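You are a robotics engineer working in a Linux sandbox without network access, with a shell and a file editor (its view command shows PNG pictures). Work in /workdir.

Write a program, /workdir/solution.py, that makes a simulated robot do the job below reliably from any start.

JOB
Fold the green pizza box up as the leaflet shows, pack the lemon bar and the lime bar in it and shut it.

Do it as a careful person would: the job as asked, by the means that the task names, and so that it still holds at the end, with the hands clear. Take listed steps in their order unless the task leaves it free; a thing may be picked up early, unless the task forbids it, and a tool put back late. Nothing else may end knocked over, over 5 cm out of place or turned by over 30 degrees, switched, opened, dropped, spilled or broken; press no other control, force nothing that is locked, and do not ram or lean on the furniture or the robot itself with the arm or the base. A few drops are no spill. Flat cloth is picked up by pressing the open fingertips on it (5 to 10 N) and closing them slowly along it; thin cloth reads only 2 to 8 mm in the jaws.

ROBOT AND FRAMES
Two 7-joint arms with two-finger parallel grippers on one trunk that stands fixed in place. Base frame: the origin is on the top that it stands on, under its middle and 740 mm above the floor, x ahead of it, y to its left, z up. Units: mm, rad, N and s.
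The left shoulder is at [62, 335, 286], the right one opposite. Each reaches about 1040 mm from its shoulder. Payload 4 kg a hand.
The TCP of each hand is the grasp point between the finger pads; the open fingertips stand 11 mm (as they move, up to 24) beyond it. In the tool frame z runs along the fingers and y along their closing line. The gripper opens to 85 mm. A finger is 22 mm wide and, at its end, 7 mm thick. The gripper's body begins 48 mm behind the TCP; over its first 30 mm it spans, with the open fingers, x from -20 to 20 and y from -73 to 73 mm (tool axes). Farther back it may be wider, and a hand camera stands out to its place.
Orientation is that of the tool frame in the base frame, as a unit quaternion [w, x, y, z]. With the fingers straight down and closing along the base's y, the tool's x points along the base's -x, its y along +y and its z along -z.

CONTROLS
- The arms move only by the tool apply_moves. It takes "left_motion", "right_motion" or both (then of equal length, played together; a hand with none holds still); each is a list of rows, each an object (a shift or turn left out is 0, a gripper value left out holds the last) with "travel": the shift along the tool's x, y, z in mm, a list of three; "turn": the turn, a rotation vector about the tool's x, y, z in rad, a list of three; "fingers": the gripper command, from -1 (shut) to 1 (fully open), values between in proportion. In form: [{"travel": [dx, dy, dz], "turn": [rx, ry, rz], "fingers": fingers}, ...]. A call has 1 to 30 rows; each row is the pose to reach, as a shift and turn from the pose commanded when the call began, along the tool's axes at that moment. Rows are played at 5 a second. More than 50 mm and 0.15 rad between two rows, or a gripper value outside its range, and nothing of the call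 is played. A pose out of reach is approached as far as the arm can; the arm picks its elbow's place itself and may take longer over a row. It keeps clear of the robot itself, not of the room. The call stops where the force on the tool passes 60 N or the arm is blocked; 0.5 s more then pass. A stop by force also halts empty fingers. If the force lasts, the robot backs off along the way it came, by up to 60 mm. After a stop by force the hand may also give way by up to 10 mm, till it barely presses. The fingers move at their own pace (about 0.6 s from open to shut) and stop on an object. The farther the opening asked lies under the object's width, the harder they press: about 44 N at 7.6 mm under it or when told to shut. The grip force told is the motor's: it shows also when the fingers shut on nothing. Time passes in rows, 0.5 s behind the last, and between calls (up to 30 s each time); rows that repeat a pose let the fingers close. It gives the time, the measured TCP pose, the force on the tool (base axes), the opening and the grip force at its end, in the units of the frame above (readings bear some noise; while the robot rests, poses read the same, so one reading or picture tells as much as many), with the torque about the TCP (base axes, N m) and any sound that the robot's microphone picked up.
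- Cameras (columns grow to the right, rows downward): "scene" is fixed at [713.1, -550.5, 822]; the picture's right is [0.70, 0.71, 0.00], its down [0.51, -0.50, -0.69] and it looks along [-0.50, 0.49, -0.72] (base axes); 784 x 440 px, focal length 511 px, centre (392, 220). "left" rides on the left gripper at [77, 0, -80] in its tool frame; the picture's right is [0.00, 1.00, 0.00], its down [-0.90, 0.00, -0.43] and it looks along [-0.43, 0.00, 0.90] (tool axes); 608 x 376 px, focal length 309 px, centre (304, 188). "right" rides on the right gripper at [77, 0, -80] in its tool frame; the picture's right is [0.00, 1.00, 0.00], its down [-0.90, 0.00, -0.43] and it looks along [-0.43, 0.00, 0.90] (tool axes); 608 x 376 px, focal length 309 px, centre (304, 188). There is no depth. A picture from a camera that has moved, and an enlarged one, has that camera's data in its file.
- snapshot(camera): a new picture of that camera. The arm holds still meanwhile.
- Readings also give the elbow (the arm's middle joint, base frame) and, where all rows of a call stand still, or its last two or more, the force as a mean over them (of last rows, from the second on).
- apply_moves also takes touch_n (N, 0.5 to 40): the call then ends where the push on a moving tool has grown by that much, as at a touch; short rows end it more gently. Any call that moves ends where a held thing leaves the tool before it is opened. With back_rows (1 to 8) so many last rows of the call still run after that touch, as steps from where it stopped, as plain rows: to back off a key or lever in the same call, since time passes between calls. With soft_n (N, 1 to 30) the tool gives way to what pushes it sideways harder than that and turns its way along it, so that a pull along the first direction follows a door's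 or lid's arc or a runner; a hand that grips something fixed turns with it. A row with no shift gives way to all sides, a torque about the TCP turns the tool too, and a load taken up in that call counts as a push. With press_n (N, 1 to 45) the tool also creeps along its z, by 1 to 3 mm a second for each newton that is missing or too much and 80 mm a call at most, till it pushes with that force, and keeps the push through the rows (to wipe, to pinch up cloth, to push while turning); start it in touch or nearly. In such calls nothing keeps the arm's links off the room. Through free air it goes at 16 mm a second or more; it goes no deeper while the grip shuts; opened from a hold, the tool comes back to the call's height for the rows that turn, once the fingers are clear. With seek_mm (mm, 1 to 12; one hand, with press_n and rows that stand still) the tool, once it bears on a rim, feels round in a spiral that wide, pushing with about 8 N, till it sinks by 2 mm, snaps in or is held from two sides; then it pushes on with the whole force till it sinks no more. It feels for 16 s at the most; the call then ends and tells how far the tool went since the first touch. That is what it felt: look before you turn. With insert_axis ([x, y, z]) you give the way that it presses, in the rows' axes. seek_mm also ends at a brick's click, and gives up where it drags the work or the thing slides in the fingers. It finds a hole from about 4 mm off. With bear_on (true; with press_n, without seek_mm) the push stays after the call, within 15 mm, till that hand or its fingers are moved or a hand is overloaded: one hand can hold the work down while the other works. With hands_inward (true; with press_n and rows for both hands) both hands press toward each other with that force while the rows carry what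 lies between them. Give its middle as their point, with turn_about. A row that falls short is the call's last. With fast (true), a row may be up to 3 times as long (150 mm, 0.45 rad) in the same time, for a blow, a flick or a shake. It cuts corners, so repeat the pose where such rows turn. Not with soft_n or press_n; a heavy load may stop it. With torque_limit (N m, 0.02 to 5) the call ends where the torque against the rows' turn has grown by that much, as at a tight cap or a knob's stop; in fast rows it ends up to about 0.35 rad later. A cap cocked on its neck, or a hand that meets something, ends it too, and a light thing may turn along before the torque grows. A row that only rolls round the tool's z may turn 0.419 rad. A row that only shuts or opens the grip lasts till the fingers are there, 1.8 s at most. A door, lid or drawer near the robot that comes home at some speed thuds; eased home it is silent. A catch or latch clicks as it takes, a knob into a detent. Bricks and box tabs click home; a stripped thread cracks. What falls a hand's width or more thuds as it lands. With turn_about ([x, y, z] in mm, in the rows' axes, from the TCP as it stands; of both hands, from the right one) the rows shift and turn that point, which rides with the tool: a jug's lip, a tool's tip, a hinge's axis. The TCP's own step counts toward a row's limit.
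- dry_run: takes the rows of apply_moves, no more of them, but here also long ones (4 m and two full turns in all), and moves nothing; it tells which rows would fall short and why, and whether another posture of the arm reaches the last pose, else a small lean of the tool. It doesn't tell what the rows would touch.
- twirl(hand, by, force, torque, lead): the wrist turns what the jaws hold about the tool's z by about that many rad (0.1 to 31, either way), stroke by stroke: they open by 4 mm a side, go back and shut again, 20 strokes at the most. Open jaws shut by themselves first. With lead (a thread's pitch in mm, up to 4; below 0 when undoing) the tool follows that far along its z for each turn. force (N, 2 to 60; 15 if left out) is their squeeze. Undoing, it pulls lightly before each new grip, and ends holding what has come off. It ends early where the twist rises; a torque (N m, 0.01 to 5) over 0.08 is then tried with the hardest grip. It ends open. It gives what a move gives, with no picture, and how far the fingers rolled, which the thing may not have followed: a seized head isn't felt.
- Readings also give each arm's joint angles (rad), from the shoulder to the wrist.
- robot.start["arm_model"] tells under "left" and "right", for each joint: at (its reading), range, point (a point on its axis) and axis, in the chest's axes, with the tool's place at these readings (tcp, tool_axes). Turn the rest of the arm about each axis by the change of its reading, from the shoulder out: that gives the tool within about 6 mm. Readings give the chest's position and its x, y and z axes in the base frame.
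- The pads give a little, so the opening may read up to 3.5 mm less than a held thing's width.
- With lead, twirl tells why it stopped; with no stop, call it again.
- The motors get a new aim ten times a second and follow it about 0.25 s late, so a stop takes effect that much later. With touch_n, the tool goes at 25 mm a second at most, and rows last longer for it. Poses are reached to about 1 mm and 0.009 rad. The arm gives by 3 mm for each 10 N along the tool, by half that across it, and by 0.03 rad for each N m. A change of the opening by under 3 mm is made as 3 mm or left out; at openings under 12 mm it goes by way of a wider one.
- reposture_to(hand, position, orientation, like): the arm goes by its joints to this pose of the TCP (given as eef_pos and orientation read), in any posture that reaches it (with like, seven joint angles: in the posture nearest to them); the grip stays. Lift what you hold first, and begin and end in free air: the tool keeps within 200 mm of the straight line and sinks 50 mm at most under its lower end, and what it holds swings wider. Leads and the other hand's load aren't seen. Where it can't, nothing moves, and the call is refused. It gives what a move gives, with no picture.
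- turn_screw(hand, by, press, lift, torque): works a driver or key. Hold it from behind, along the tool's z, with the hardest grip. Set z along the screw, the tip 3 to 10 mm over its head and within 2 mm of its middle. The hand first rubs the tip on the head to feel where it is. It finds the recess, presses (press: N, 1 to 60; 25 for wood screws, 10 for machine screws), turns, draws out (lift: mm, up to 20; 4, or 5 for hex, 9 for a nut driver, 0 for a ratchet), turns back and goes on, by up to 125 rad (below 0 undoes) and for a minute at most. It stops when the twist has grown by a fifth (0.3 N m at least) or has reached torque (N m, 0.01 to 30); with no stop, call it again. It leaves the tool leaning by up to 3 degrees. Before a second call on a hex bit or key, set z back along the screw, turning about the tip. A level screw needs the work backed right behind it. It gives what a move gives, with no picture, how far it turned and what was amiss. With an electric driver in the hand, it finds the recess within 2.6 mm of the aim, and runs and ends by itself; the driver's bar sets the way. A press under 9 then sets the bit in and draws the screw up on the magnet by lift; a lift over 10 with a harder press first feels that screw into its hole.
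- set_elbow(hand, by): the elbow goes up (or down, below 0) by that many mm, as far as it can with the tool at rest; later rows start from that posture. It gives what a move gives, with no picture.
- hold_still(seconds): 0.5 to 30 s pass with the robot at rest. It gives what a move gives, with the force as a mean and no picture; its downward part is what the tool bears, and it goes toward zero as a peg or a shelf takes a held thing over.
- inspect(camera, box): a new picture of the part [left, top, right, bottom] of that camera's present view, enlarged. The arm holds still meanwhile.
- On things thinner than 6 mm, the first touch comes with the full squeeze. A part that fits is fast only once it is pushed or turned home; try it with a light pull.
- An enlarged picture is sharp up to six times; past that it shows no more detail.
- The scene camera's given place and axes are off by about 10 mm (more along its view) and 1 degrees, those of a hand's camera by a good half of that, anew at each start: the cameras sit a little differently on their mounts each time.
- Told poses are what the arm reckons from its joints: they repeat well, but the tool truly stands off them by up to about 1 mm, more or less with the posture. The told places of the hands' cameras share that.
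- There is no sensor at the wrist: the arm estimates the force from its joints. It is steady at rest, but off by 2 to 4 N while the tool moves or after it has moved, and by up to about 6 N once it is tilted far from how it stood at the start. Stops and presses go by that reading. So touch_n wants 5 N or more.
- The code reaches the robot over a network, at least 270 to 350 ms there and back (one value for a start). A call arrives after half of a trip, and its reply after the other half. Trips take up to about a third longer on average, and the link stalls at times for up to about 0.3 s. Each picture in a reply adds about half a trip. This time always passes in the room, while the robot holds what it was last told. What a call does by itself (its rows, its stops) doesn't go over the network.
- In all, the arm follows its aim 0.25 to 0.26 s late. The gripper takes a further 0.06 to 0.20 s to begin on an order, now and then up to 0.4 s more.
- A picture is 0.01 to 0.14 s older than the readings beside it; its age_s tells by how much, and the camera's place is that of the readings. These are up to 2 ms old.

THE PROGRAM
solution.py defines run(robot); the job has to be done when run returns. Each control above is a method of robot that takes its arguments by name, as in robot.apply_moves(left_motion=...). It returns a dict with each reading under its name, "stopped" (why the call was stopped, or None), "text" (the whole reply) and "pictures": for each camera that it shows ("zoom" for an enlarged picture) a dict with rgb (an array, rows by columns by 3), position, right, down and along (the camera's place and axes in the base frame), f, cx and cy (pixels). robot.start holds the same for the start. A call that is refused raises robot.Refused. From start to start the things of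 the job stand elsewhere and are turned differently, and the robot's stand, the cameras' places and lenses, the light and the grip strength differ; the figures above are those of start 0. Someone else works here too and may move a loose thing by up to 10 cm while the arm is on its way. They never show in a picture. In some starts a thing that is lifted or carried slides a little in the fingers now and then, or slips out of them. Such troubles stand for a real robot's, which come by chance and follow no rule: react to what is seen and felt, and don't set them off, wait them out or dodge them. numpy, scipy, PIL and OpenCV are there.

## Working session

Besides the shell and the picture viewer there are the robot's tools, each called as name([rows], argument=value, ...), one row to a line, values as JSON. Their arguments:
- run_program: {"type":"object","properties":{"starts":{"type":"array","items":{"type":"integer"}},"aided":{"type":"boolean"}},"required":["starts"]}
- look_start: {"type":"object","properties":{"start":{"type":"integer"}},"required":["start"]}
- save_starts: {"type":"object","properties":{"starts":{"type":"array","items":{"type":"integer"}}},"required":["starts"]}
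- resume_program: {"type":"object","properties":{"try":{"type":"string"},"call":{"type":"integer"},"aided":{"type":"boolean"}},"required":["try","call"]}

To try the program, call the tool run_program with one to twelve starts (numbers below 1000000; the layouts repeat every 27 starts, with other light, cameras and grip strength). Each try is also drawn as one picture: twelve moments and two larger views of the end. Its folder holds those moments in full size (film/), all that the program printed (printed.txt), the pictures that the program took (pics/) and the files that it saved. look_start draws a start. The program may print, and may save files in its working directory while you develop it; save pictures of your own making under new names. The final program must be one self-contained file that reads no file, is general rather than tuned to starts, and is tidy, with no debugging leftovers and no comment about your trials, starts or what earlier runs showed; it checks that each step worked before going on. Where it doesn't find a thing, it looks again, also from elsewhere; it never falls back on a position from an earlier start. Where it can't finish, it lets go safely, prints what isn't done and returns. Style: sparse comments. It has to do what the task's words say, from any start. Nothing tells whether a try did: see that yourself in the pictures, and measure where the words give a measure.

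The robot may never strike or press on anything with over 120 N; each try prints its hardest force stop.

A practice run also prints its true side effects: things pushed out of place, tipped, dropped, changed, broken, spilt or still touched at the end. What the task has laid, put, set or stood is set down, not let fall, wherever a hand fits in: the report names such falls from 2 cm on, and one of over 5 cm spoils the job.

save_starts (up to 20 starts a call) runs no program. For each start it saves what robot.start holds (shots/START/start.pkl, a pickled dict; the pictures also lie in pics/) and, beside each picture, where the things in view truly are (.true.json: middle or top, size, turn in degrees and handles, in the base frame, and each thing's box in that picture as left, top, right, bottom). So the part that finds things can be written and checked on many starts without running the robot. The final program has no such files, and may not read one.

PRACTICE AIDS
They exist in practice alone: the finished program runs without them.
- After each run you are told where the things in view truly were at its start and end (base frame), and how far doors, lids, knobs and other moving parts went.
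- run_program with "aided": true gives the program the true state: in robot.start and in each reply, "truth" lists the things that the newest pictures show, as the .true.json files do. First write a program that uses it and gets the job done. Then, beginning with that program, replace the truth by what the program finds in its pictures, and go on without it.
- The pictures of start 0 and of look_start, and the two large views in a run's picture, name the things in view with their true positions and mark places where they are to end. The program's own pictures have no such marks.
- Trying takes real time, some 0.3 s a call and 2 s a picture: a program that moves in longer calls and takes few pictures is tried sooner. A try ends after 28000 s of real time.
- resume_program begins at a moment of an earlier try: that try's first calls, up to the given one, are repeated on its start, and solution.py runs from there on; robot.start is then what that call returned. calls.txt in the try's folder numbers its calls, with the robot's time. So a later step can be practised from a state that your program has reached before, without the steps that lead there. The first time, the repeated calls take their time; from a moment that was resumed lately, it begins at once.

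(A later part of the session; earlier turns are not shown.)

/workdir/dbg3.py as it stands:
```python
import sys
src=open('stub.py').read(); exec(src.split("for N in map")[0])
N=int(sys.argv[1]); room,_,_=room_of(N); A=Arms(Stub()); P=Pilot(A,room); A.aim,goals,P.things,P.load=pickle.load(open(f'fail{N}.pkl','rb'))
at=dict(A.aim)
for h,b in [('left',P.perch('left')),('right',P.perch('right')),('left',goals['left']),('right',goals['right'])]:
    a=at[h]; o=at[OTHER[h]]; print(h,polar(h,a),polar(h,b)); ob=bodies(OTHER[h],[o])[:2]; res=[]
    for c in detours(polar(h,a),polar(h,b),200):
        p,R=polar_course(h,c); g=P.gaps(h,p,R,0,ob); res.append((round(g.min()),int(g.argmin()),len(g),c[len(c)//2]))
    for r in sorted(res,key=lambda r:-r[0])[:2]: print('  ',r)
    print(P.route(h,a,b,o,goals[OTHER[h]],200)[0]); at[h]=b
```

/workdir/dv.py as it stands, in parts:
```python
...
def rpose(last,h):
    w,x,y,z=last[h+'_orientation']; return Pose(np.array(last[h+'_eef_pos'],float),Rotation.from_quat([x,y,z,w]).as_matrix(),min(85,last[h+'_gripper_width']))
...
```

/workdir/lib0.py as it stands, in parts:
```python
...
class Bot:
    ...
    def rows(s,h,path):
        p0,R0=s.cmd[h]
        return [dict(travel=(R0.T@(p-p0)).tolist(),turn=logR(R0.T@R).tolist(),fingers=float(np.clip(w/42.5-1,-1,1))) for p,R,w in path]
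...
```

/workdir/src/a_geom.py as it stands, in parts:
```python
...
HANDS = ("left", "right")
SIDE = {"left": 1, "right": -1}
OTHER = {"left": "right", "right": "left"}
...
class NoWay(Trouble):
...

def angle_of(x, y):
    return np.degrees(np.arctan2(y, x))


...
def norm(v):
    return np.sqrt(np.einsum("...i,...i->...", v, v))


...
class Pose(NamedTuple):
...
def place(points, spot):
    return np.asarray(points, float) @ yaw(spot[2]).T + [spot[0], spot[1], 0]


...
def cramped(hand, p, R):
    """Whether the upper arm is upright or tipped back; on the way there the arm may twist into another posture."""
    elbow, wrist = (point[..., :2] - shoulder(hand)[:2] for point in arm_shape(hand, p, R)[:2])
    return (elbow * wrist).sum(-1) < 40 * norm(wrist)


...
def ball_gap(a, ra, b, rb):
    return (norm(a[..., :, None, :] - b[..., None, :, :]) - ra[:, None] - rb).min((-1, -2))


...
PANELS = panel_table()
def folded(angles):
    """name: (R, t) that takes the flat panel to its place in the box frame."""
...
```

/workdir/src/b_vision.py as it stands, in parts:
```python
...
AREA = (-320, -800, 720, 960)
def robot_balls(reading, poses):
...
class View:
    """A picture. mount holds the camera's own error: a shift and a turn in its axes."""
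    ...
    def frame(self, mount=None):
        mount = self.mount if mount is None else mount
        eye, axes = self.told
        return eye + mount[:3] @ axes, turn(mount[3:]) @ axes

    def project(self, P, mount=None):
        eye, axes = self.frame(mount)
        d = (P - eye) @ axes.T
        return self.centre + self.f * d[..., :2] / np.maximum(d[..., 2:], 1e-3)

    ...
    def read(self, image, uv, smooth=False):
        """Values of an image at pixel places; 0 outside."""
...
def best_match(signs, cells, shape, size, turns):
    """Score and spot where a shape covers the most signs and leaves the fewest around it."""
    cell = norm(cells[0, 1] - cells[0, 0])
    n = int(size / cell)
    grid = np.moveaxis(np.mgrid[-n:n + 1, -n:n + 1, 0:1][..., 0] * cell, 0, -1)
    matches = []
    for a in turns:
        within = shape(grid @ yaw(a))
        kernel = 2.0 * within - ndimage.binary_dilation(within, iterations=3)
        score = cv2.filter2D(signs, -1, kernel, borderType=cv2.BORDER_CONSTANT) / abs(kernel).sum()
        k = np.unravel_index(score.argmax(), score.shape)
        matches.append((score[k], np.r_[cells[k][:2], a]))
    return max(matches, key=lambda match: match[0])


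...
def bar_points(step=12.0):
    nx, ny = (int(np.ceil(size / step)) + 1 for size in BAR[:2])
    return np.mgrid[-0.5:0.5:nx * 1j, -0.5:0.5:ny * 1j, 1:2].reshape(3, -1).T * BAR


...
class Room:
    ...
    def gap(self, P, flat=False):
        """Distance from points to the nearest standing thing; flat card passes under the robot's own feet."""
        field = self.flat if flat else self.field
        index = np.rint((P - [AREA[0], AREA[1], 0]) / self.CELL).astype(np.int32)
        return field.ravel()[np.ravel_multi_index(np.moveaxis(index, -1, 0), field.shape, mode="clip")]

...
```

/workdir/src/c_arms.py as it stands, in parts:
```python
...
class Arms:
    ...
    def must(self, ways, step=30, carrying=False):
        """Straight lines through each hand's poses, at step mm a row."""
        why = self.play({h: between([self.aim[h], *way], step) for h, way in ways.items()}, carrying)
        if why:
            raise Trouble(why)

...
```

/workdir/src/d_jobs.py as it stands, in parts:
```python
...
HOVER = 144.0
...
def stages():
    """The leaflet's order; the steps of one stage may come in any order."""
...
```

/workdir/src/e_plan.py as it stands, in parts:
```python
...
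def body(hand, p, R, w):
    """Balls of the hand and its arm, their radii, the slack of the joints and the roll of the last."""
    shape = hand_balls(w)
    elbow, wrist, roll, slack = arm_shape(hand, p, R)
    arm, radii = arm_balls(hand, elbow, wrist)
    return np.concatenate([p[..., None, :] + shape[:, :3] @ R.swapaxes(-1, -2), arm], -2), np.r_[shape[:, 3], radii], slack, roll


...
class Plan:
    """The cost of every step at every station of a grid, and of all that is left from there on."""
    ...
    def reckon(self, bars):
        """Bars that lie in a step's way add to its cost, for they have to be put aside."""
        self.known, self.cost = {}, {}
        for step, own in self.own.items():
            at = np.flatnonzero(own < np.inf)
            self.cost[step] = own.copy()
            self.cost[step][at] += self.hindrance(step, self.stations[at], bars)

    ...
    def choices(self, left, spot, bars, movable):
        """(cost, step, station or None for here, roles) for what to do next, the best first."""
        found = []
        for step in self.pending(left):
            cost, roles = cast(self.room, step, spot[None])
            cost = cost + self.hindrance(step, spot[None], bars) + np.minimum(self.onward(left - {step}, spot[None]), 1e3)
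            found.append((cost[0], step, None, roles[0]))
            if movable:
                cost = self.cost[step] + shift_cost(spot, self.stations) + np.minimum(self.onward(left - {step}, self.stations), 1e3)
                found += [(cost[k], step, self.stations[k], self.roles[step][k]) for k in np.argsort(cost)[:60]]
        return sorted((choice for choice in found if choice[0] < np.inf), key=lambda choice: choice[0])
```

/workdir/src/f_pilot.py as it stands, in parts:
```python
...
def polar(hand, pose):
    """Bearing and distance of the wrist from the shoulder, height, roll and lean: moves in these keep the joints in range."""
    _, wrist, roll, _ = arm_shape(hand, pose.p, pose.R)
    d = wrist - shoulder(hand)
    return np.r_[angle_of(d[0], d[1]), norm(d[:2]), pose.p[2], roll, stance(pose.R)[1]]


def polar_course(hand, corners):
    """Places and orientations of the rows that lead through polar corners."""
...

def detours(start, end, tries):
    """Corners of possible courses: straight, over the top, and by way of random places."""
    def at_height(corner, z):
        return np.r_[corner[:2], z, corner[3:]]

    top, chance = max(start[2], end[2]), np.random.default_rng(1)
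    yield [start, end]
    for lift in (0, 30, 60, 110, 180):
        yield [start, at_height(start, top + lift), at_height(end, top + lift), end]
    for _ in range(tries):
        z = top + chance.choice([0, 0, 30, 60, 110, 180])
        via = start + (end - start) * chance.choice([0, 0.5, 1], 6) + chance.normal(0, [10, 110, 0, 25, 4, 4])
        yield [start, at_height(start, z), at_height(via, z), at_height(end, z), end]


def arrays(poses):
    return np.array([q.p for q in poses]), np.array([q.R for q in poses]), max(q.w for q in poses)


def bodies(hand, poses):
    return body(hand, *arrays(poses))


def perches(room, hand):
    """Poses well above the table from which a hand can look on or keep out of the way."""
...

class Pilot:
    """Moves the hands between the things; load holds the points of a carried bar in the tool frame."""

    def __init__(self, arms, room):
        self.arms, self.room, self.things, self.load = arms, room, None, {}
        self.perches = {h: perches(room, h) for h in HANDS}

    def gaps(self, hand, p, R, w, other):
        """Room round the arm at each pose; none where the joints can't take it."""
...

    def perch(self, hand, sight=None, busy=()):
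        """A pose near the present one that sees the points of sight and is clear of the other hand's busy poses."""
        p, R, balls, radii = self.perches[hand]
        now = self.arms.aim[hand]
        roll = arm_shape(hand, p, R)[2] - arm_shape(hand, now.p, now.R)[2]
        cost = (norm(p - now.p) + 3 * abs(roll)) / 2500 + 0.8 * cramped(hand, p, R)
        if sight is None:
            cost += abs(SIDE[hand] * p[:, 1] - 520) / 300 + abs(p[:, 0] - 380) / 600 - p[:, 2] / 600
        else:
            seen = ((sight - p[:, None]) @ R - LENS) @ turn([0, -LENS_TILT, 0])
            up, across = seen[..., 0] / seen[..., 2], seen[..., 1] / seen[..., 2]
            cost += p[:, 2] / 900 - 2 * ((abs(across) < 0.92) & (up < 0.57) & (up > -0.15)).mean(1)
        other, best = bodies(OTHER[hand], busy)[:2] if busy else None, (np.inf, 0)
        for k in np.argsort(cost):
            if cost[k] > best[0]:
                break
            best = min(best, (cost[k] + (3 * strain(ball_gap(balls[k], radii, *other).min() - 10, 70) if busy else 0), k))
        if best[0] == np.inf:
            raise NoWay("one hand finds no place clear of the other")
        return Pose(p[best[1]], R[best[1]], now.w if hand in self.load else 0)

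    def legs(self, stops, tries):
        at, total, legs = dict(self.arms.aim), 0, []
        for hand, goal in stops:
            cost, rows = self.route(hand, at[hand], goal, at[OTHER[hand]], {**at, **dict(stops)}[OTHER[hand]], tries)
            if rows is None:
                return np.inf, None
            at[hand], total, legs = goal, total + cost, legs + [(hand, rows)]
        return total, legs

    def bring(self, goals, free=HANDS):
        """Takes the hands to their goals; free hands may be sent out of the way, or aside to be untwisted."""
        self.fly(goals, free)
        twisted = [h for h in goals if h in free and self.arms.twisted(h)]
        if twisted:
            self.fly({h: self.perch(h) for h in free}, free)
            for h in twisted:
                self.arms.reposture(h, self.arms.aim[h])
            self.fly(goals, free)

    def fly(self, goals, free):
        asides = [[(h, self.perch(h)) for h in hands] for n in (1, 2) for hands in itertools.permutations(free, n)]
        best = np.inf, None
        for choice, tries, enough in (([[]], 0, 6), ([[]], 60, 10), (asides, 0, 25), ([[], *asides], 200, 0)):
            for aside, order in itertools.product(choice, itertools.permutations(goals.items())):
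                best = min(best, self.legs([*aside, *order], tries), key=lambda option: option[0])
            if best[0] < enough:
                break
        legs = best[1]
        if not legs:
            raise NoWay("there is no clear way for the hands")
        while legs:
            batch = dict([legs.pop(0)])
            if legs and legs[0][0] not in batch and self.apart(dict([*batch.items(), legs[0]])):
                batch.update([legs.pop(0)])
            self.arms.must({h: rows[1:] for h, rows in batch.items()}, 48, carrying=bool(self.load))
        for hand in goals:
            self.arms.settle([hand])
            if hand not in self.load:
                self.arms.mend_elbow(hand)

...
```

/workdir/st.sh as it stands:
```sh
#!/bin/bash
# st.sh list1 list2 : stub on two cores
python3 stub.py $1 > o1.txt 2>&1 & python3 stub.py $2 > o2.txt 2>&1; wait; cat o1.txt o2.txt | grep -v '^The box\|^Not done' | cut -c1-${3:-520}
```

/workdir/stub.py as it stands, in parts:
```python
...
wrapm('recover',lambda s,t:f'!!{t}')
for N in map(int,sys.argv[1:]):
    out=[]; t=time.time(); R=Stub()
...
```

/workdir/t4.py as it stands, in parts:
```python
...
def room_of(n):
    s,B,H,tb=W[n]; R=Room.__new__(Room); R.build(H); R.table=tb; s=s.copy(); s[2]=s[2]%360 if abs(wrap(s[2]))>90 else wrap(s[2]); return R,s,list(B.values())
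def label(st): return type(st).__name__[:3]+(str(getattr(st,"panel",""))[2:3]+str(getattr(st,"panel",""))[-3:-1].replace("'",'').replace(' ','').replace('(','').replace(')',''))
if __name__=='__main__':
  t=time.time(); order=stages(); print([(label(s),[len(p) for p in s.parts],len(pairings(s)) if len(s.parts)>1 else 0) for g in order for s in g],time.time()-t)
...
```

```bash
cd /workdir && python3 - <<'EOF'
s=open('src/f_pilot.py').read()
s=s.replace("z = top + chance.choice([0, 0, 30, 60, 110, 180])","z = chance.choice([start[2], end[2], start[2], end[2], top + 30, top + 60, top + 110, top + 180])")
open('src/f_pilot.py','w').write(s)
EOF
./st.sh "50 3 5" "18 16 15"
```

```text
Stopped: there is no clear way for the hands
50 Fols1 dragl[180, 88, 12] Fols-1 Eare1 Eare-1 !!there is no clear way for the hands !!there is no clear way for the hands !!there is no clear way for the hands !!there is no clear way for the hands !!there is no clear way for the hands !!there is no clear way for the hands !!there is no clear way for the hands !!there is no clear way for the hands !!there is no clear way for the hands | robot 174s calls 53 slack -1 cpu 69
Stopped: the lime bar is in the way
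3 Fols1 Fols-1 Eare-1 Eare1 dragl[255, 0, 180] carry:lemon,r[237, 178, -75]>[240, 300, 0] dragl[255, 22, 180] Eare-1 Eare1 Lif Rol Loc Folw-1 Folw1 Folala Rai carry:lemon,r[240, 300, 0]>[255, -22, 180] !!the lime bar is in the way | robot 539s calls 170 slack -1 cpu 61
Stopped: the hands can't get at the box for turning an ear in
5 Fols1 dragr[90, 220, 12] Fols-1 dragr[60, 176, 0] Eare-1 dragr[60, 132, -12] Eare1 !!the hands can't get at the box for turning an ear in | robot 230s calls 69 slack -3 cpu 17
Stopped: there is no clear way for the hands
18 carry:lime,l[180, -254, 78]>[200, -380, 90] !!there is no clear way for the hands !!there is no clear way for the hands !!there is no clear way for the hands !!there is no clear way for the hands !!there is no clear way for the hands !!there is no clear way for the hands !!there is no clear way for the hands !!there is no clear way for the hands !!there is no clear way for the hands | robot 42s calls 13 slack -1 cpu 48
Stopped: the hands can't get at the box for turning an ear in
16 Fols1 dragr[75, 198, 0] Fols-1 Eare-1 dragr[60, 132, -12] Eare1 !!the hands can't get at the box for turning an ear in | robot 202s calls 62 slack -1 cpu 18
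15 Fols-1 dragl[195, 22, 12] Fols1 Eare-1 Eare1 Eare-1 Eare1 Lif Rol Loc dragl[165, -154, -12] Folw-1 Folw1 Folala Rai carry:lime,l[315, -207, 39]>[174, -111, 168] carry:lemon,l[19, -173, -89]>[161, -173, 168] Low Pre | robot 647s calls 195 slack -19 cpu 38
```

```bash
cd /workdir && cat >> dbg3.py <<'EOF'
if len(sys.argv)>2:
    c=np.array(eval(sys.argv[2]),float); h='right'; p,R=polar_course(h,[polar(h,P.perch(h)),c,polar(h,goals[h])]); b,r,sl,_=body(h,p,R,0); ob=bodies('left',[goals['left']])[:2]
    print(np.round((room.gap(b)-r).min(1)),np.round(ball_gap(b,r,*ob)),np.round(sl),sep='\n')
EOF
python3 dbg3.py 50 "[56,400,144,-10,3,5]" | tail -8; python3 dbg3.py 18 | head -4
```

```text
5.359999999999999
right [-24. 370. 330.   0.  -0.  -0.] [ 66.59 640.53 144.    -9.59   6.54  10.06]
   (-25, 4, 33, array([ 68.2 , 402.72, 144.  ,  22.01,  -1.29,   6.95]))
   (-25, 4, 38, array([ 59.58, 246.12, 144.  ,  -4.46,   4.08,  -1.39]))
inf
[ 18.  20.  24.  33.  45.  45.  45.  45.  43.  24.  13.   0. -24. -24. -24. -16.  -8.  17.  36.  24.  23.  15.  15.  15.   7.   7.  15.  15.  18.]
[298. 297. 296. 294. 292. 290. 287. 285. 282. 278. 275. 258. 231. 202. 173. 145. 117.  91.  69.  56.  46.  40.  35.  31.  32.  40.  53.  68.  60.]
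[ 70.  74.  77.  80.  83.  86.  89.  91.  94.  97.  99. 102. 105. 107. 110. 112. 115. 117. 120. 115. 110. 104.  98.  92.  85.  78.  71.  62.  53.]
left [-78.15 671.8  144.   -11.85   0.    10.  ] [ 24. 370. 330.   0.  -0.  -0.]
   (-23, 25, 41, array([ 24., 370., 330.,   0.,  -0.,  -0.]))
   (-32, 36, 49, array([-22.34, 223.13, 144.  ,  -0.76,   1.94,  16.4 ]))
inf
```

```bash
cd /workdir && python3 - <<'EOF'
s=open('src/f_pilot.py').read()
a=s.index("def detours("); b=s.index("def arrays(")
s=s[:a]+s[b:]
a=s.index("class Pilot:"); b=s.index("    def perch(self")
s=s[:a]+'''class Flight:
    """A search for the legs that take the hands to their goals one at a time. A state gives each hand's polar place."""

    def __init__(self, pilot, goals, movers):
        self.pilot, self.movers, self.chance = pilot, movers, np.random.default_rng(1)
        ends = pilot.arms.aim, {**pilot.arms.aim, **goals}
        self.w = {h: max(end[h].w for end in ends) for h in HANDS}
        self.start, self.end = ({h: tuple(polar(h, end[h])) for h in HANDS} for end in ends)
        self.funnels = {h: [(end[h].p, max(-20, self.gaps(h, *arrays([end[h]])[:2], state)[0] - 3))
                            for end, state in zip(ends, (self.start, self.end))] for h in HANDS}

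    def body(self, hand, p, R):
        balls, radii, slack, _ = body(hand, p, R, self.w[hand])
        load = self.pilot.load.get(hand, np.zeros((0, 3)))
        return np.concatenate([balls, p[:, None] + load @ R.swapaxes(1, 2)], 1), np.r_[radii, np.zeros(len(load))], slack

    def gaps(self, hand, p, R, state):
        """Room round the arm at each pose; none where the joints can't take it."""
        balls, radii, slack = self.body(hand, p, R)
        other = self.body(OTHER[hand], *polar_course(OTHER[hand], np.array([state[OTHER[hand]]])))
        gap = np.minimum(self.pilot.room.gap(balls), self.pilot.things.query(balls, distance_upper_bound=110)[0]) - radii
        return np.where(slack > -4, np.minimum(gap.min(1), ball_gap(balls, radii, *other[:2]) - 6), -99)

    def leg(self, hand, state, goal, lifts):
        best, loaded = (np.inf, None), hand in self.pilot.load
        for lift in (None, *lifts):
            corners = np.array([state[hand], state[hand], goal, goal])
            corners[1:3, 2] = corners[1:3, 2] if lift is None else corners[:, 2].max() + lift
            p, R = polar_course(hand, corners)
            cost = 0.08 * len(p) + 0.3 * cramped(hand, p, R).sum() + loaded * p[:, 2].max() / 80
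            if cost < best[0]:
                gaps = self.gaps(hand, p, R, state)
                least = np.min([np.minimum(6, gap + norm(p - end) / 20) for end, gap in self.funnels[hand]], 0)
                cost += (np.clip(1 - gaps / (16 if loaded else 35), 0, 1) ** 2).sum() if (gaps > least).all() else np.inf
                best = min(best, (cost, (hand, p, R)), key=first)
        return best

    def legs(self, a, b, lifts=()):
        options = []
        for order in itertools.permutations(h for h in HANDS if a[h] != b[h]):
            state, total, legs = dict(a), 0, []
            for hand in order:
                cost, leg = self.leg(hand, state, b[hand], lifts) if total < np.inf else (total, None)
                state[hand], total, legs = b[hand], total + cost, legs + [leg]
            options.append((total, legs))
        return min(options, key=first)

    def wander(self, state):
        hand = self.chance.choice(self.movers)
        corners = np.array([self.start[hand], self.end[hand], state[hand]])
        via = corners[self.chance.integers(3, size=6), range(6)] + self.chance.normal(0, [22, 110, 0, 25, 3, 3])
        via[2] = self.chance.choice([90, 120, 160, 200] if hand in self.pilot.load else [HOVER, HOVER, 240, 330, 400])
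        return {**state, hand: tuple(via)}

    def search(self):
        """Tries the direct courses; if they are blocked or tight, grows chains of random states from both ends."""
        best, trees = self.legs(self.start, self.end, (0, 30, 60, 110, 180)), ([[self.start]], [[self.end]])
        for k in range(1500):
            if best[0] < 7 + k / 25:
                break
            grown, other = trees[k % 2], trees[1 - k % 2]
            chain = min((grown[i] for i in self.chance.integers(len(grown), size=2)), key=len)
            chain = chain + [self.wander(chain[-1])]
            if self.legs(*chain[-2:])[0] < np.inf:
                grown.append(chain)
                for far in (other[0], other[self.chance.integers(len(other))]):
                    if self.legs(chain[-1], far[-1])[0] < np.inf:
                        states = (chain + far[::-1])[::-1 if k % 2 else 1]
                        costs, legs = zip(*map(self.legs, states, states[1:]))
                        best = min(best, (sum(costs), sum(legs, [])), key=first)
        if best[0] == np.inf:
            raise NoWay("there is no clear way for the hands")
        return best[1]


class Pilot:
    """Moves the hands between the things; load holds the points of a carried bar in the tool frame."""

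    def __init__(self, arms, room):
        self.arms, self.room, self.things, self.load = arms, room, None, {}
        self.perches = {h: perches(room, h) for h in HANDS}

'''+s[b:]
a=s.index("    def legs(self, stops"); b=s.index("    def bring(self")
s=s[:a]+s[b:]
a=s.index("    def fly(self"); b=s.index("        while legs:")
s=s[:a]+'''    def fly(self, goals, free):
        widths = {h: q.w for h, q in {**self.arms.aim, **goals}.items()}
        legs = [(h, [Pose(*row, widths[h]) for row in zip(p, R)]) for h, p, R in Flight(self, goals, sorted({*goals, *free})).search()]
'''+s[b:]
s=s.replace("self.arms.must({h: rows[1:] for h, rows in batch.items()}, 48, carrying=bool(self.load))","self.arms.must(batch, 48, carrying=bool(self.load))")
s=s.replace("+ 0.8 * cramped(hand, p, R)\n","+ 0.8 * cramped(hand, p, R) + np.maximum(-SIDE[hand] * p[:, 1], 0) / 200\n")
open('src/f_pilot.py','w').write(s)
s=open('src/a_geom.py').read()
s=s.replace('''def angle_of(x, y):''','''def first(items):
    return items[0]


def angle_of(x, y):''')
open('src/a_geom.py','w').write(s)
s=open('stub.py').read()
s=s.replace("for N in map(int,sys.argv[1:]):","_s=Flight.search\ndef search(self):\n    t=time.time(); r=_s(self)\n    if len(r)>2 or time.time()-t>2: out.append(f'<{len(r)}legs {time.time()-t:.0f}s>')\n    return r\nFlight.search=search\nfor N in map(int,sys.argv[1:]):")
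open('stub.py','w').write(s)
EOF
sed -i 's/key=lambda option: option\[0\]/key=first/; s/key=lambda match: match\[0\]/key=first/; s/key=lambda choice: choice\[0\]/key=first/' src/*.py; grep -n "first" src/*.py | grep -v "key=first" | head; ./st.sh "50 2" "18 7" 900
```

```text
src/a_geom.py:43:def first(items):
src/a_geom.py:118:    """Rows that lead in straight lines from the first pose through the others."""
src/a_geom.py:158:    """Balls (x, y, z, radius) that fill the hand, in the tool frame; the first four are the pads."""
src/b_vision.py:286:        """Lowest and highest x and y of the table: where the wood first ends beyond the things that lie on it."""
src/d_jobs.py:129:        first, bend = min(now - 27, 45), 155 + (7 if now > 70 else 0)
src/d_jobs.py:130:        hand.go(30, over(at(first)), at(first))
src/d_jobs.py:131:        hand.go(12, *[at(a) for a in np.linspace(first, bend, 14)])
src/e_plan.py:134:        """The same with the box at any spot, from where it may be shifted first."""
src/e_plan.py:143:        """(cost, step, station or None for here, roles) for what to do next, the best first."""
50 <4legs 2s> Fols1 dragl[180, 88, 12] <4legs 0s> Fols-1 Eare1 Eare-1 <7legs 1s> Eare1 dragr[255, 88, 0] <9legs 1s> Eare-1 Lif Rol Loc <3legs 2s> Folw-1 <4legs 0s> Folw1 Folala Rai carry:lime,l[141, -190, -93]>[255, 132, 0] <7legs 1s> carry:lemon,l[0, -166, 63]>[255, 69, 0] dragl[180, -110, 0] <6legs 0s> Low Pre | robot 635s calls 208 slack -4 cpu 49
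2 <4legs 1s> Fols1 dragl[165, 88, 12] Fols-1 Eare1 dragl[150, 0, 12] <4legs 0s> Eare-1 Eare1 <3legs 0s> Eare-1 Lif <4legs 0s> Rol <5legs 0s> Loc <4legs 0s> Folw-1 <4legs 1s> Folw1 dragl[225, 44, 0] <4legs 0s> Folala Rai carry:lemon,l[24, -195, -57]>[225, 88, 0] <7legs 3s> carry:lime,l[172, -293, -80]>[225, 25, 0] dragl[195, -44, 12] Low Pre | robot 654s calls 213 slack -3 cpu 39
18 carry:lime,l[180, -254, 78]>[200, -380, 90] <4legs 1s> <5legs 1s> Fols1 dragl[225, -110, 36] <3legs 0s> <5legs 1s> Fols-1 Eare1 Eare-1 Eare1 dragl[225, -22, 36] Eare-1 <3legs 0s> Lif <3legs 0s> Rol Loc <5legs 1s> Folw-1 Folw1 Folala Rai dragl[195, -44, 12] <9legs 3s> carry:lemon,l[-7, -214, 71]>[186, -1, 192] carry:lime,l[200, -380, 90]>[199, -63, 192] <4legs 0s> <9legs 2s> Low Pre | robot 719s calls 231 slack -2 cpu 43
7 <4legs 1s> Fols-1 dragl[165, -132, 228] Fols1 <3legs 0s> Eare-1 Eare1 Eare-1 dragl[165, -88, 180] carry:lemon,r[105, 97, 1]>[-40, 160, 120] <6legs 0s> dragl[165, -88, 180] <4legs 0s> Eare1 <3legs 0s> Lif <3legs 1s> Rol Loc dragr[165, 44, 180] <3legs 0s> <6legs 0s> Folw1 dragr[165, 88, 204] carry:lime,r[69, 197, 28]>[-60, 260, 30] <4legs 0s> dragr[165, 110, 192] <3legs 0s> Folw-1 Folala Rai carry:lemon,r[-40, 160, 120]>[174, 67, 372] carry:lime,r[-60, 260, 30]>[161, 129, 192] <5legs 1s> <4legs 2s> Low Pre | robot 727s calls 239 slack -10 cpu 34
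```

```bash
cd /workdir && sed -i 's/        first, bend = min(now - 27, 45)/        start, bend = min(now - 27, 45)/; s/hand.go(30, over(at(first)), at(first))/hand.go(30, over(at(start)), at(start))/; s/np.linspace(first, bend, 14)/np.linspace(start, bend, 14)/' src/d_jobs.py && cat > pv.py <<'EOF'
exec(open('t4.py').read().split("if __name__")[0])
ims=[]
for n in map(int,sys.argv[1:]):
    R,s,B=room_of(n); im=cv2.applyColorMap((R.height*255/320).astype('u1'),cv2.COLORMAP_VIRIDIS); k=3; im=cv2.resize(im,None,fx=k,fy=k,interpolation=cv2.INTER_NEAREST)
    px=lambda P: np.round((P[:,[1,0]]-[AREA[1],AREA[0]])/8*k).astype(np.int32)
    for _,o in PANELS.values(): cv2.polylines(im,[px(place(o,s))],True,(0,255,0))
    for b in B: cv2.polylines(im,[px(place(bar_points(200)[[0,1,3,2]],b))],True,(0,200,255))
    (x0,y0),(x1,y1)=R.table; cv2.polylines(im,[px(np.array([[x0,y0],[x1,y0],[x1,y1],[x0,y1]]))],True,(255,255,255))
    for c in ((0,0),(62,335),(62,-335)): cv2.circle(im,tuple(px(np.array([c]))[0].tolist()),int(50/8*k),(0,0,255))
    cv2.putText(im,str(n),(5,20),0,.7,(255,255,255),2); ims.append(im); print(n,np.round(s),np.round(B),R.table.tolist())
while len(ims)%2: ims.append(ims[0]*0)
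cv2.imwrite('v/m.png',np.vstack([np.hstack(ims[i:i+2]) for i in range(0,len(ims),2)]))
EOF
python3 pv.py 3 5 16 18
```

```text
3 [ 202. -124.  202.] [[237. 178. -75.]
 [ -1. 115.  -6.]] [[-232.0, -728.0], [336.0, 408.0]]
5 [ 51. 180.   5.] [[  14. -178.   84.]
 [ 271. -171.   -9.]] [[-128.0, -248.0], [560.0, 728.0]]
16 [ 48. 151.   2.] [[  57. -176.  -85.]
 [ 262. -209.   32.]] [[-136.0, -416.0], [400.0, 712.0]]
18 [167.   2.  11.] [[  -7. -214.   71.]
 [ 180. -254.   78.]] [[-80.0, -464.0], [448.0, 728.0]]
```

View /workdir/v/m.png

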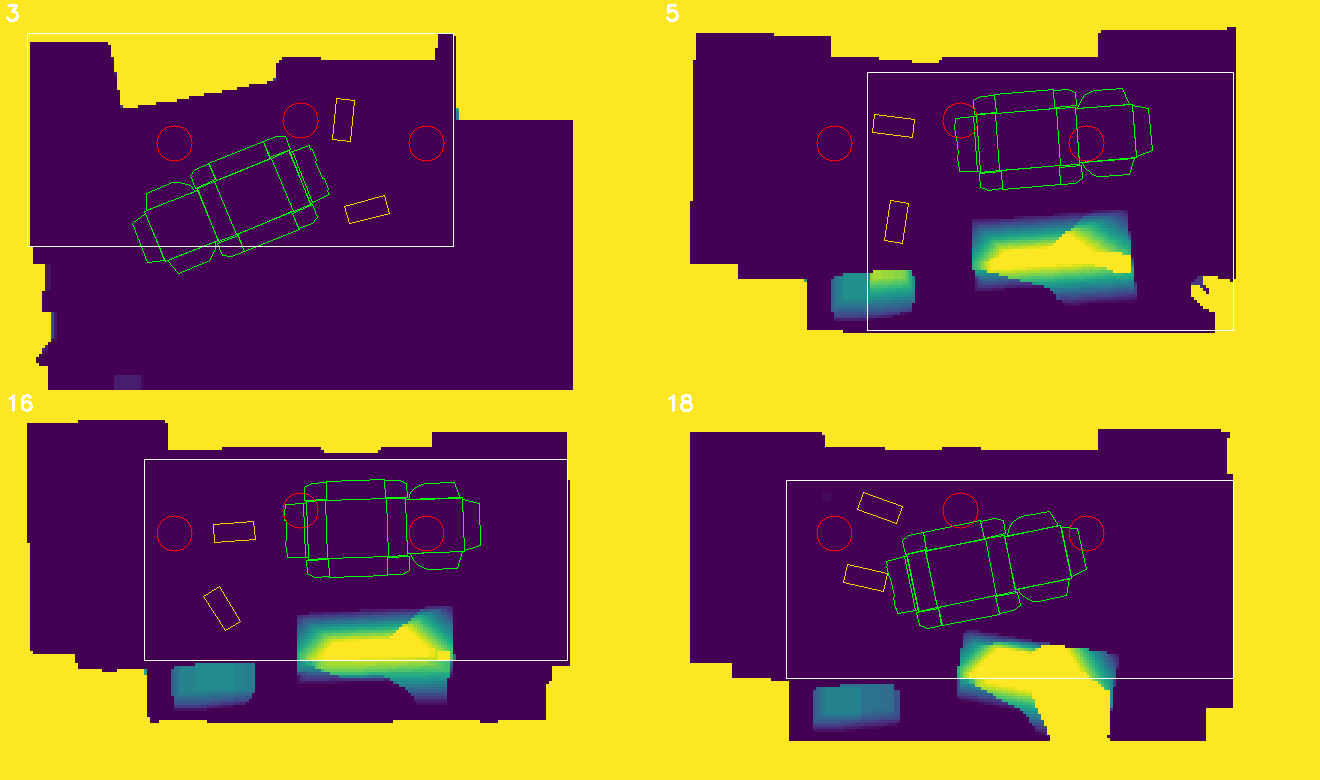

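```bash
cd /workdir && cat > pv2.py <<'EOF'
exec(open('t4.py').read().split("if __name__")[0])
def lab(st): return type(st).__name__[:4]+str(getattr(st,'panel',''))[:18]
for n in map(int,sys.argv[1:]):
    R,s,B=room_of(n); P=Plan(R,s,stages()); P.reckon(B); print(n,len(P.stations))
    for st,c in P.own.items():
        k=np.argsort(c)[:3]; ok=P.stations[c<np.inf]
        print(f'{lab(st):24s}',len(ok),[(P.stations[i].astype(int).tolist(),round(float(c[i]),1)) for i in k if c[i]<np.inf], 'y',(ok[:,1].min(),ok[:,1].max()) if len(ok) else '')
EOF
python3 pv2.py 5 > o1.txt & python3 pv2.py 16 > o2.txt; wait; cat o1.txt o2.txt | sed 's/np.float64//g' | cut -c1-170
```

```text
5 202
Fold('side', -1)         78 [([195, -132, 36], 1.0), ([150, -110, 48], 1.0), ([180, -132, 36], 1.1)] y ((-176.0), (242.0))
Fold('side', 1)          128 [([150, -110, 36], 0.9), ([180, -132, 36], 0.9), ([165, -132, 36], 0.9)] y ((-176.0), (242.0))
Ear('ear', -1, -1)       48 [([165, -44, 12], 1.5), ([195, -66, 60], 1.6), ([195, -44, 60], 1.6)] y ((-132.0), (308.0))
Ear('ear', -1, 1)        94 [([210, -154, 36], 0.6), ([180, -132, 60], 0.6), ([180, -176, 48], 0.7)] y ((-176.0), (110.0))
Ear('ear', 1, -1)        144 [([135, -110, 36], 0.5), ([120, -110, 36], 0.5), ([135, -154, 48], 0.5)] y ((-176.0), (308.0))
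Ear('ear', 1, 1)         120 [([195, -176, 48], 0.8), ([210, -176, 36], 0.8), ([195, -154, 36], 0.8)] y ((-176.0), (176.0))
Lift                     88 [([150, 44, 12], 0.0), ([150, 66, 12], 0.0), ([135, 66, 12], 0.0)] y ((-154.0), (198.0))
Roll                     116 [([210, -66, 36], 0.2), ([120, 66, 24], 0.4), ([135, 44, 36], 0.4)] y ((-176.0), (110.0))
Lock                     163 [([105, -110, 36], 0.0), ([120, -110, 36], 0.0), ([150, -132, 24], 0.0)] y ((-176.0), (198.0))
Fold('wing', -1)         19 [([150, -44, 12], 0.9), ([150, 0, 12], 1.1), ([165, -44, 12], 1.2)] y ((-176.0), (44.0))
Fold('wing', 1)          63 [([60, -132, 12], 1.7), ([75, -132, 12], 1.8), ([105, -110, 24], 2.0)] y ((-176.0), (330.0))
Foldflap                 4 [([210, -44, 36], 1.4), ([60, 308, 36], 3.7), ([60, 308, 24], 6.4)] y ((-44.0), (308.0))
Rais                     0 [] y 
Pack                     26 [([150, 22, 12], 0.0), ([150, 0, 12], 0.0), ([165, -22, 12], 0.0)] y ((-176.0), (44.0))
Pack                     26 [([150, -22, 12], 0.0), ([150, 0, 12], 0.0), ([150, 22, 12], 0.0)] y ((-176.0), (44.0))
Lowe                     2 [([180, 0, 24], 3.6), ([195, -22, 24], 4.3)] y ((-22.0), (0.0))
Pres                     168 [([60, -154, 12], 0.0), ([60, -154, 24], 0.0), ([60, 176, -12], 0.0)] y ((-176.0), (198.0))
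16 385
Fold('side', -1)         83 [([150, -110, 48], 1.0), ([180, -132, 36], 1.1), ([180, -132, 48], 1.1)] y ((-242.0), (242.0))
Fold('side', 1)          237 [([180, -154, 36], 1.0), ([180, -132, 36], 1.1), ([210, -198, 36], 1.1)] y ((-330.0), (242.0))
Ear('ear', -1, -1)       67 [([165, -44, 12], 1.7), ([150, -22, 12], 1.8), ([180, -66, 60], 1.8)] y ((-330.0), (308.0))
Ear('ear', -1, 1)        161 [([195, -220, 24], 0.6), ([165, -198, 36], 0.6), ([210, -220, 24], 0.6)] y ((-330.0), (154.0))
Ear('ear', 1, -1)        239 [([165, -132, 48], 0.5), ([135, -176, 48], 0.5), ([135, -154, 48], 0.5)] y ((-330.0), (308.0))
Ear('ear', 1, 1)         215 [([240, -330, 24], 0.7), ([195, -110, 48], 0.7), ([255, -286, 24], 0.7)] y ((-330.0), (176.0))
Lift                     200 [([165, 44, 12], 0.0), ([135, 66, 12], 0.0), ([150, 44, 12], 0.0)] y ((-286.0), (198.0))
Roll                     170 [([195, -88, 36], 0.3), ([210, -110, 24], 0.4), ([135, 44, 24], 0.4)] y ((-330.0), (132.0))
Lock                     272 [([210, -242, 36], 0.0), ([210, -242, 48], 0.0), ([210, -176, 24], 0.0)] y ((-330.0), (198.0))
Fold('wing', -1)         128 [([255, -330, 24], 0.4), ([255, -308, 24], 0.4), ([270, -330, 24], 0.4)] y ((-330.0), (308.0))
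Fold('wing', 1)          175 [([270, -330, 24], 0.4), ([210, -308, 12], 0.5), ([255, -330, 24], 0.5)] y ((-330.0), (330.0))
Foldflap                 62 [([60, -330, -48], 1.2), ([60, -330, -12], 1.2), ([240, -308, 12], 1.3)] y ((-330.0), (330.0))
Rais                     31 [([270, -330, 12], 0.2), ([255, -330, 12], 0.2), ([225, -330, 12], 0.4)] y ((-330.0), (-242.0))
Pack                     135 [([210, -286, 24], 0.0), ([210, -286, 36], 0.0), ([210, -264, 24], 0.0)] y ((-330.0), (44.0))
Pack                     135 [([210, -286, 24], 0.0), ([210, -286, 36], 0.0), ([210, -264, 24], 0.0)] y ((-330.0), (44.0))
Lowe                     0 [] y 
Pres                     303 [([60, 176, -12], 0.0), ([60, 176, 0], 0.0), ([210, -286, 24], 0.0)] y ((-330.0), (198.0))
```

```bash
cd /workdir && ls runs/067_start4/pics | head -30 | tr '\n' ' '; ls runs/067_start4/pics | wc -l; cat runs/067_start4/pics/$(ls runs/067_start4/pics | grep json | sed -n 12p) | head -c 700; python3 - <<'EOF'
import pickle
S=pickle.load(open('runs/067_start4/shots.pkl','rb')); print(len(S)); print([(s['call'],s['step']) for s in S])
EOF
head -30 runs/067_start4/calls.txt | tr '\n' ';'
```

```text
000_left.json 000_left.png 000_right.json 000_right.png 000_scene.json 000_scene.png 005_left.json 005_left.png 006_right.json 006_right.png 009_left.json 009_left.png 010_right.json 010_right.png 012_left.json 012_left.png 013_right.json 013_right.png 016_left.json 016_left.png 017_right.json 017_right.png 022_left.json 022_left.png 023_right.json 023_right.png 039_left.json 039_left.png 040_right.json 040_right.png 198
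{"position": [29.0, -112.5, 223.0], "right": [-0.1834, 0.9676, -0.1741], "down": [0.8711, 0.242, 0.4275], "along": [0.4557, -0.0733, -0.8871], "f": 308.7, "cx": 304.0, "cy": 188.0, "age_s": 0.09}48
[(5, None), (8, None), (11, None), (14, None), (19, None), (32, 'Fold s-'), (36, None), (43, None), (47, None), (60, 'Fold s+'), (63, None), (74, 'Ear e-+'), (78, None), (89, 'Ear e--'), (93, None), (104, 'Ear e+-'), (107, None), (118, 'Ear e++'), (123, None), (135, None), (139, None), (150, 'LiftFront'), (154, None), (165, 'Roll'), (169, None), (176, 'Lock'), (180, None), (187, None), (190, None), (203, 'Fold w-'), (208, None), (221, 'Fold w+'), (225, None), (237, 'Fold flap'), (240, None), (253, 'RaiseBack'), (257, None), (268, None), (272, None), (284, None), (289, None), (301, None), (305, None), (314, 'LowerLid'), (317, None), (325, 'LowerLid'), (328, None), (334, 'PressLid')]
1 3.1 s apply_moves;2 5.5 s reposture_to;3 9.2 s reposture_to;4 9.5 s snapshot;5 10.0 s snapshot;6 13.8 s apply_moves;7 14.1 s snapshot;8 14.6 s snapshot;9 18.2 s apply_moves;10 18.5 s snapshot;11 19.0 s snapshot;12 22.6 s apply_moves;13 22.9 s snapshot;14 23.4 s snapshot;15 60.5 s apply_moves;16 62.3 s apply_moves;17 64.6 s set_elbow;18 64.9 s snapshot;19 65.4 s snapshot;20 67.8 s apply_moves;21 69.6 s apply_moves;22 71.8 s apply_moves;23 74.2 s apply_moves;24 75.5 s apply_moves;25 76.5 s apply_moves;26 78.7 s apply_moves;27 84.7 s apply_moves;28 90.5 s hold_still;29 92.5 s apply_moves;30 94.1 s apply_moves;
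```

```bash
cd /workdir && cat > dl.py <<'EOF'
exec(open('dv.py').read())
from PIL import Image
def shots_of(run):
    d=sorted(glob.glob(f'runs/{run}'))[-1]; S=pickle.load(open(d+'/shots.pkl','rb')); F=sorted((f for f in glob.glob(d+'/pics/*.png') if '/000_' not in f),key=lambda f:int(f.split('/')[-1].split('_')[0]))
    k=0
    for s in S:
        s['files']=F[k:k+len(s['told'])]; k+=len(s['told'])
    return S
def views_of(s,mounts=None):
    balls=robot_balls(s['last'],{h:rpose(s['last'],h) for h in HANDS}); V=[]
    for f,(told,fl,c) in zip(s['files'],s['told']):
        h=f.split('_')[-1][:-4]; pic=dict(rgb=np.array(Image.open(f).convert('RGB')),position=told[0],right=told[1][0],down=told[1][1],along=told[1][2],f=fl,cx=c[0]+.5,cy=c[1]+.5)
        V.append(View(pic,(mounts or s['mounts'])[h],balls))
    return V
def wire(v,spot,angles,k=1,gain=None):
    im=v.rgb.copy(); im*=gain or min(3,105/im.mean()); im[v.open==0]*=.6; im=cv2.resize(im.clip(0,255).astype('u1'),None,fx=k,fy=k,interpolation=cv2.INTER_CUBIC)
    if spot is not None:
      for name,(R,t) in folded(angles).items():
        P=place(PANELS[name][1]@R.T+t,spot)
        if (((P-v.frame()[0])@v.frame()[1][2])>10).all(): cv2.polylines(im,[np.round((v.project(P)+.5)*k*8).clip(-3e4,3e4).astype(np.int32)],True,(255,60,60),1,cv2.LINE_AA,3)
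    return im
def sheet(ims,cols,name='v/m.png',scale=1):
    ims=list(ims)
    while len(ims)%cols: ims.append(ims[0]*0)
    im=np.vstack([np.hstack(ims[i:i+cols]) for i in range(0,len(ims),cols)]); cv2.imwrite(name,cv2.resize(im,None,fx=scale,fy=scale,interpolation=cv2.INTER_AREA)[...,::-1])
def tag(im,t): cv2.putText(im,t,(4,22),0,.7,(255,255,0),2); return im
EOF
cat > t5.py <<'EOF'
exec(open('dl.py').read())
S=shots_of(sys.argv[1]); ims=[]
for s in S:
    if s['step'] and s['step'] not in ('Ear e--','Ear e++','Lock','Fold w+'):
        for v in views_of(s): ims.append(tag(wire(v,None,s['truth']['angles']),f"{s['call']} {s['step']}"))
sheet(ims,4,scale=.64)
EOF
python3 t5.py 067_start4
```

```text
(no output)
```

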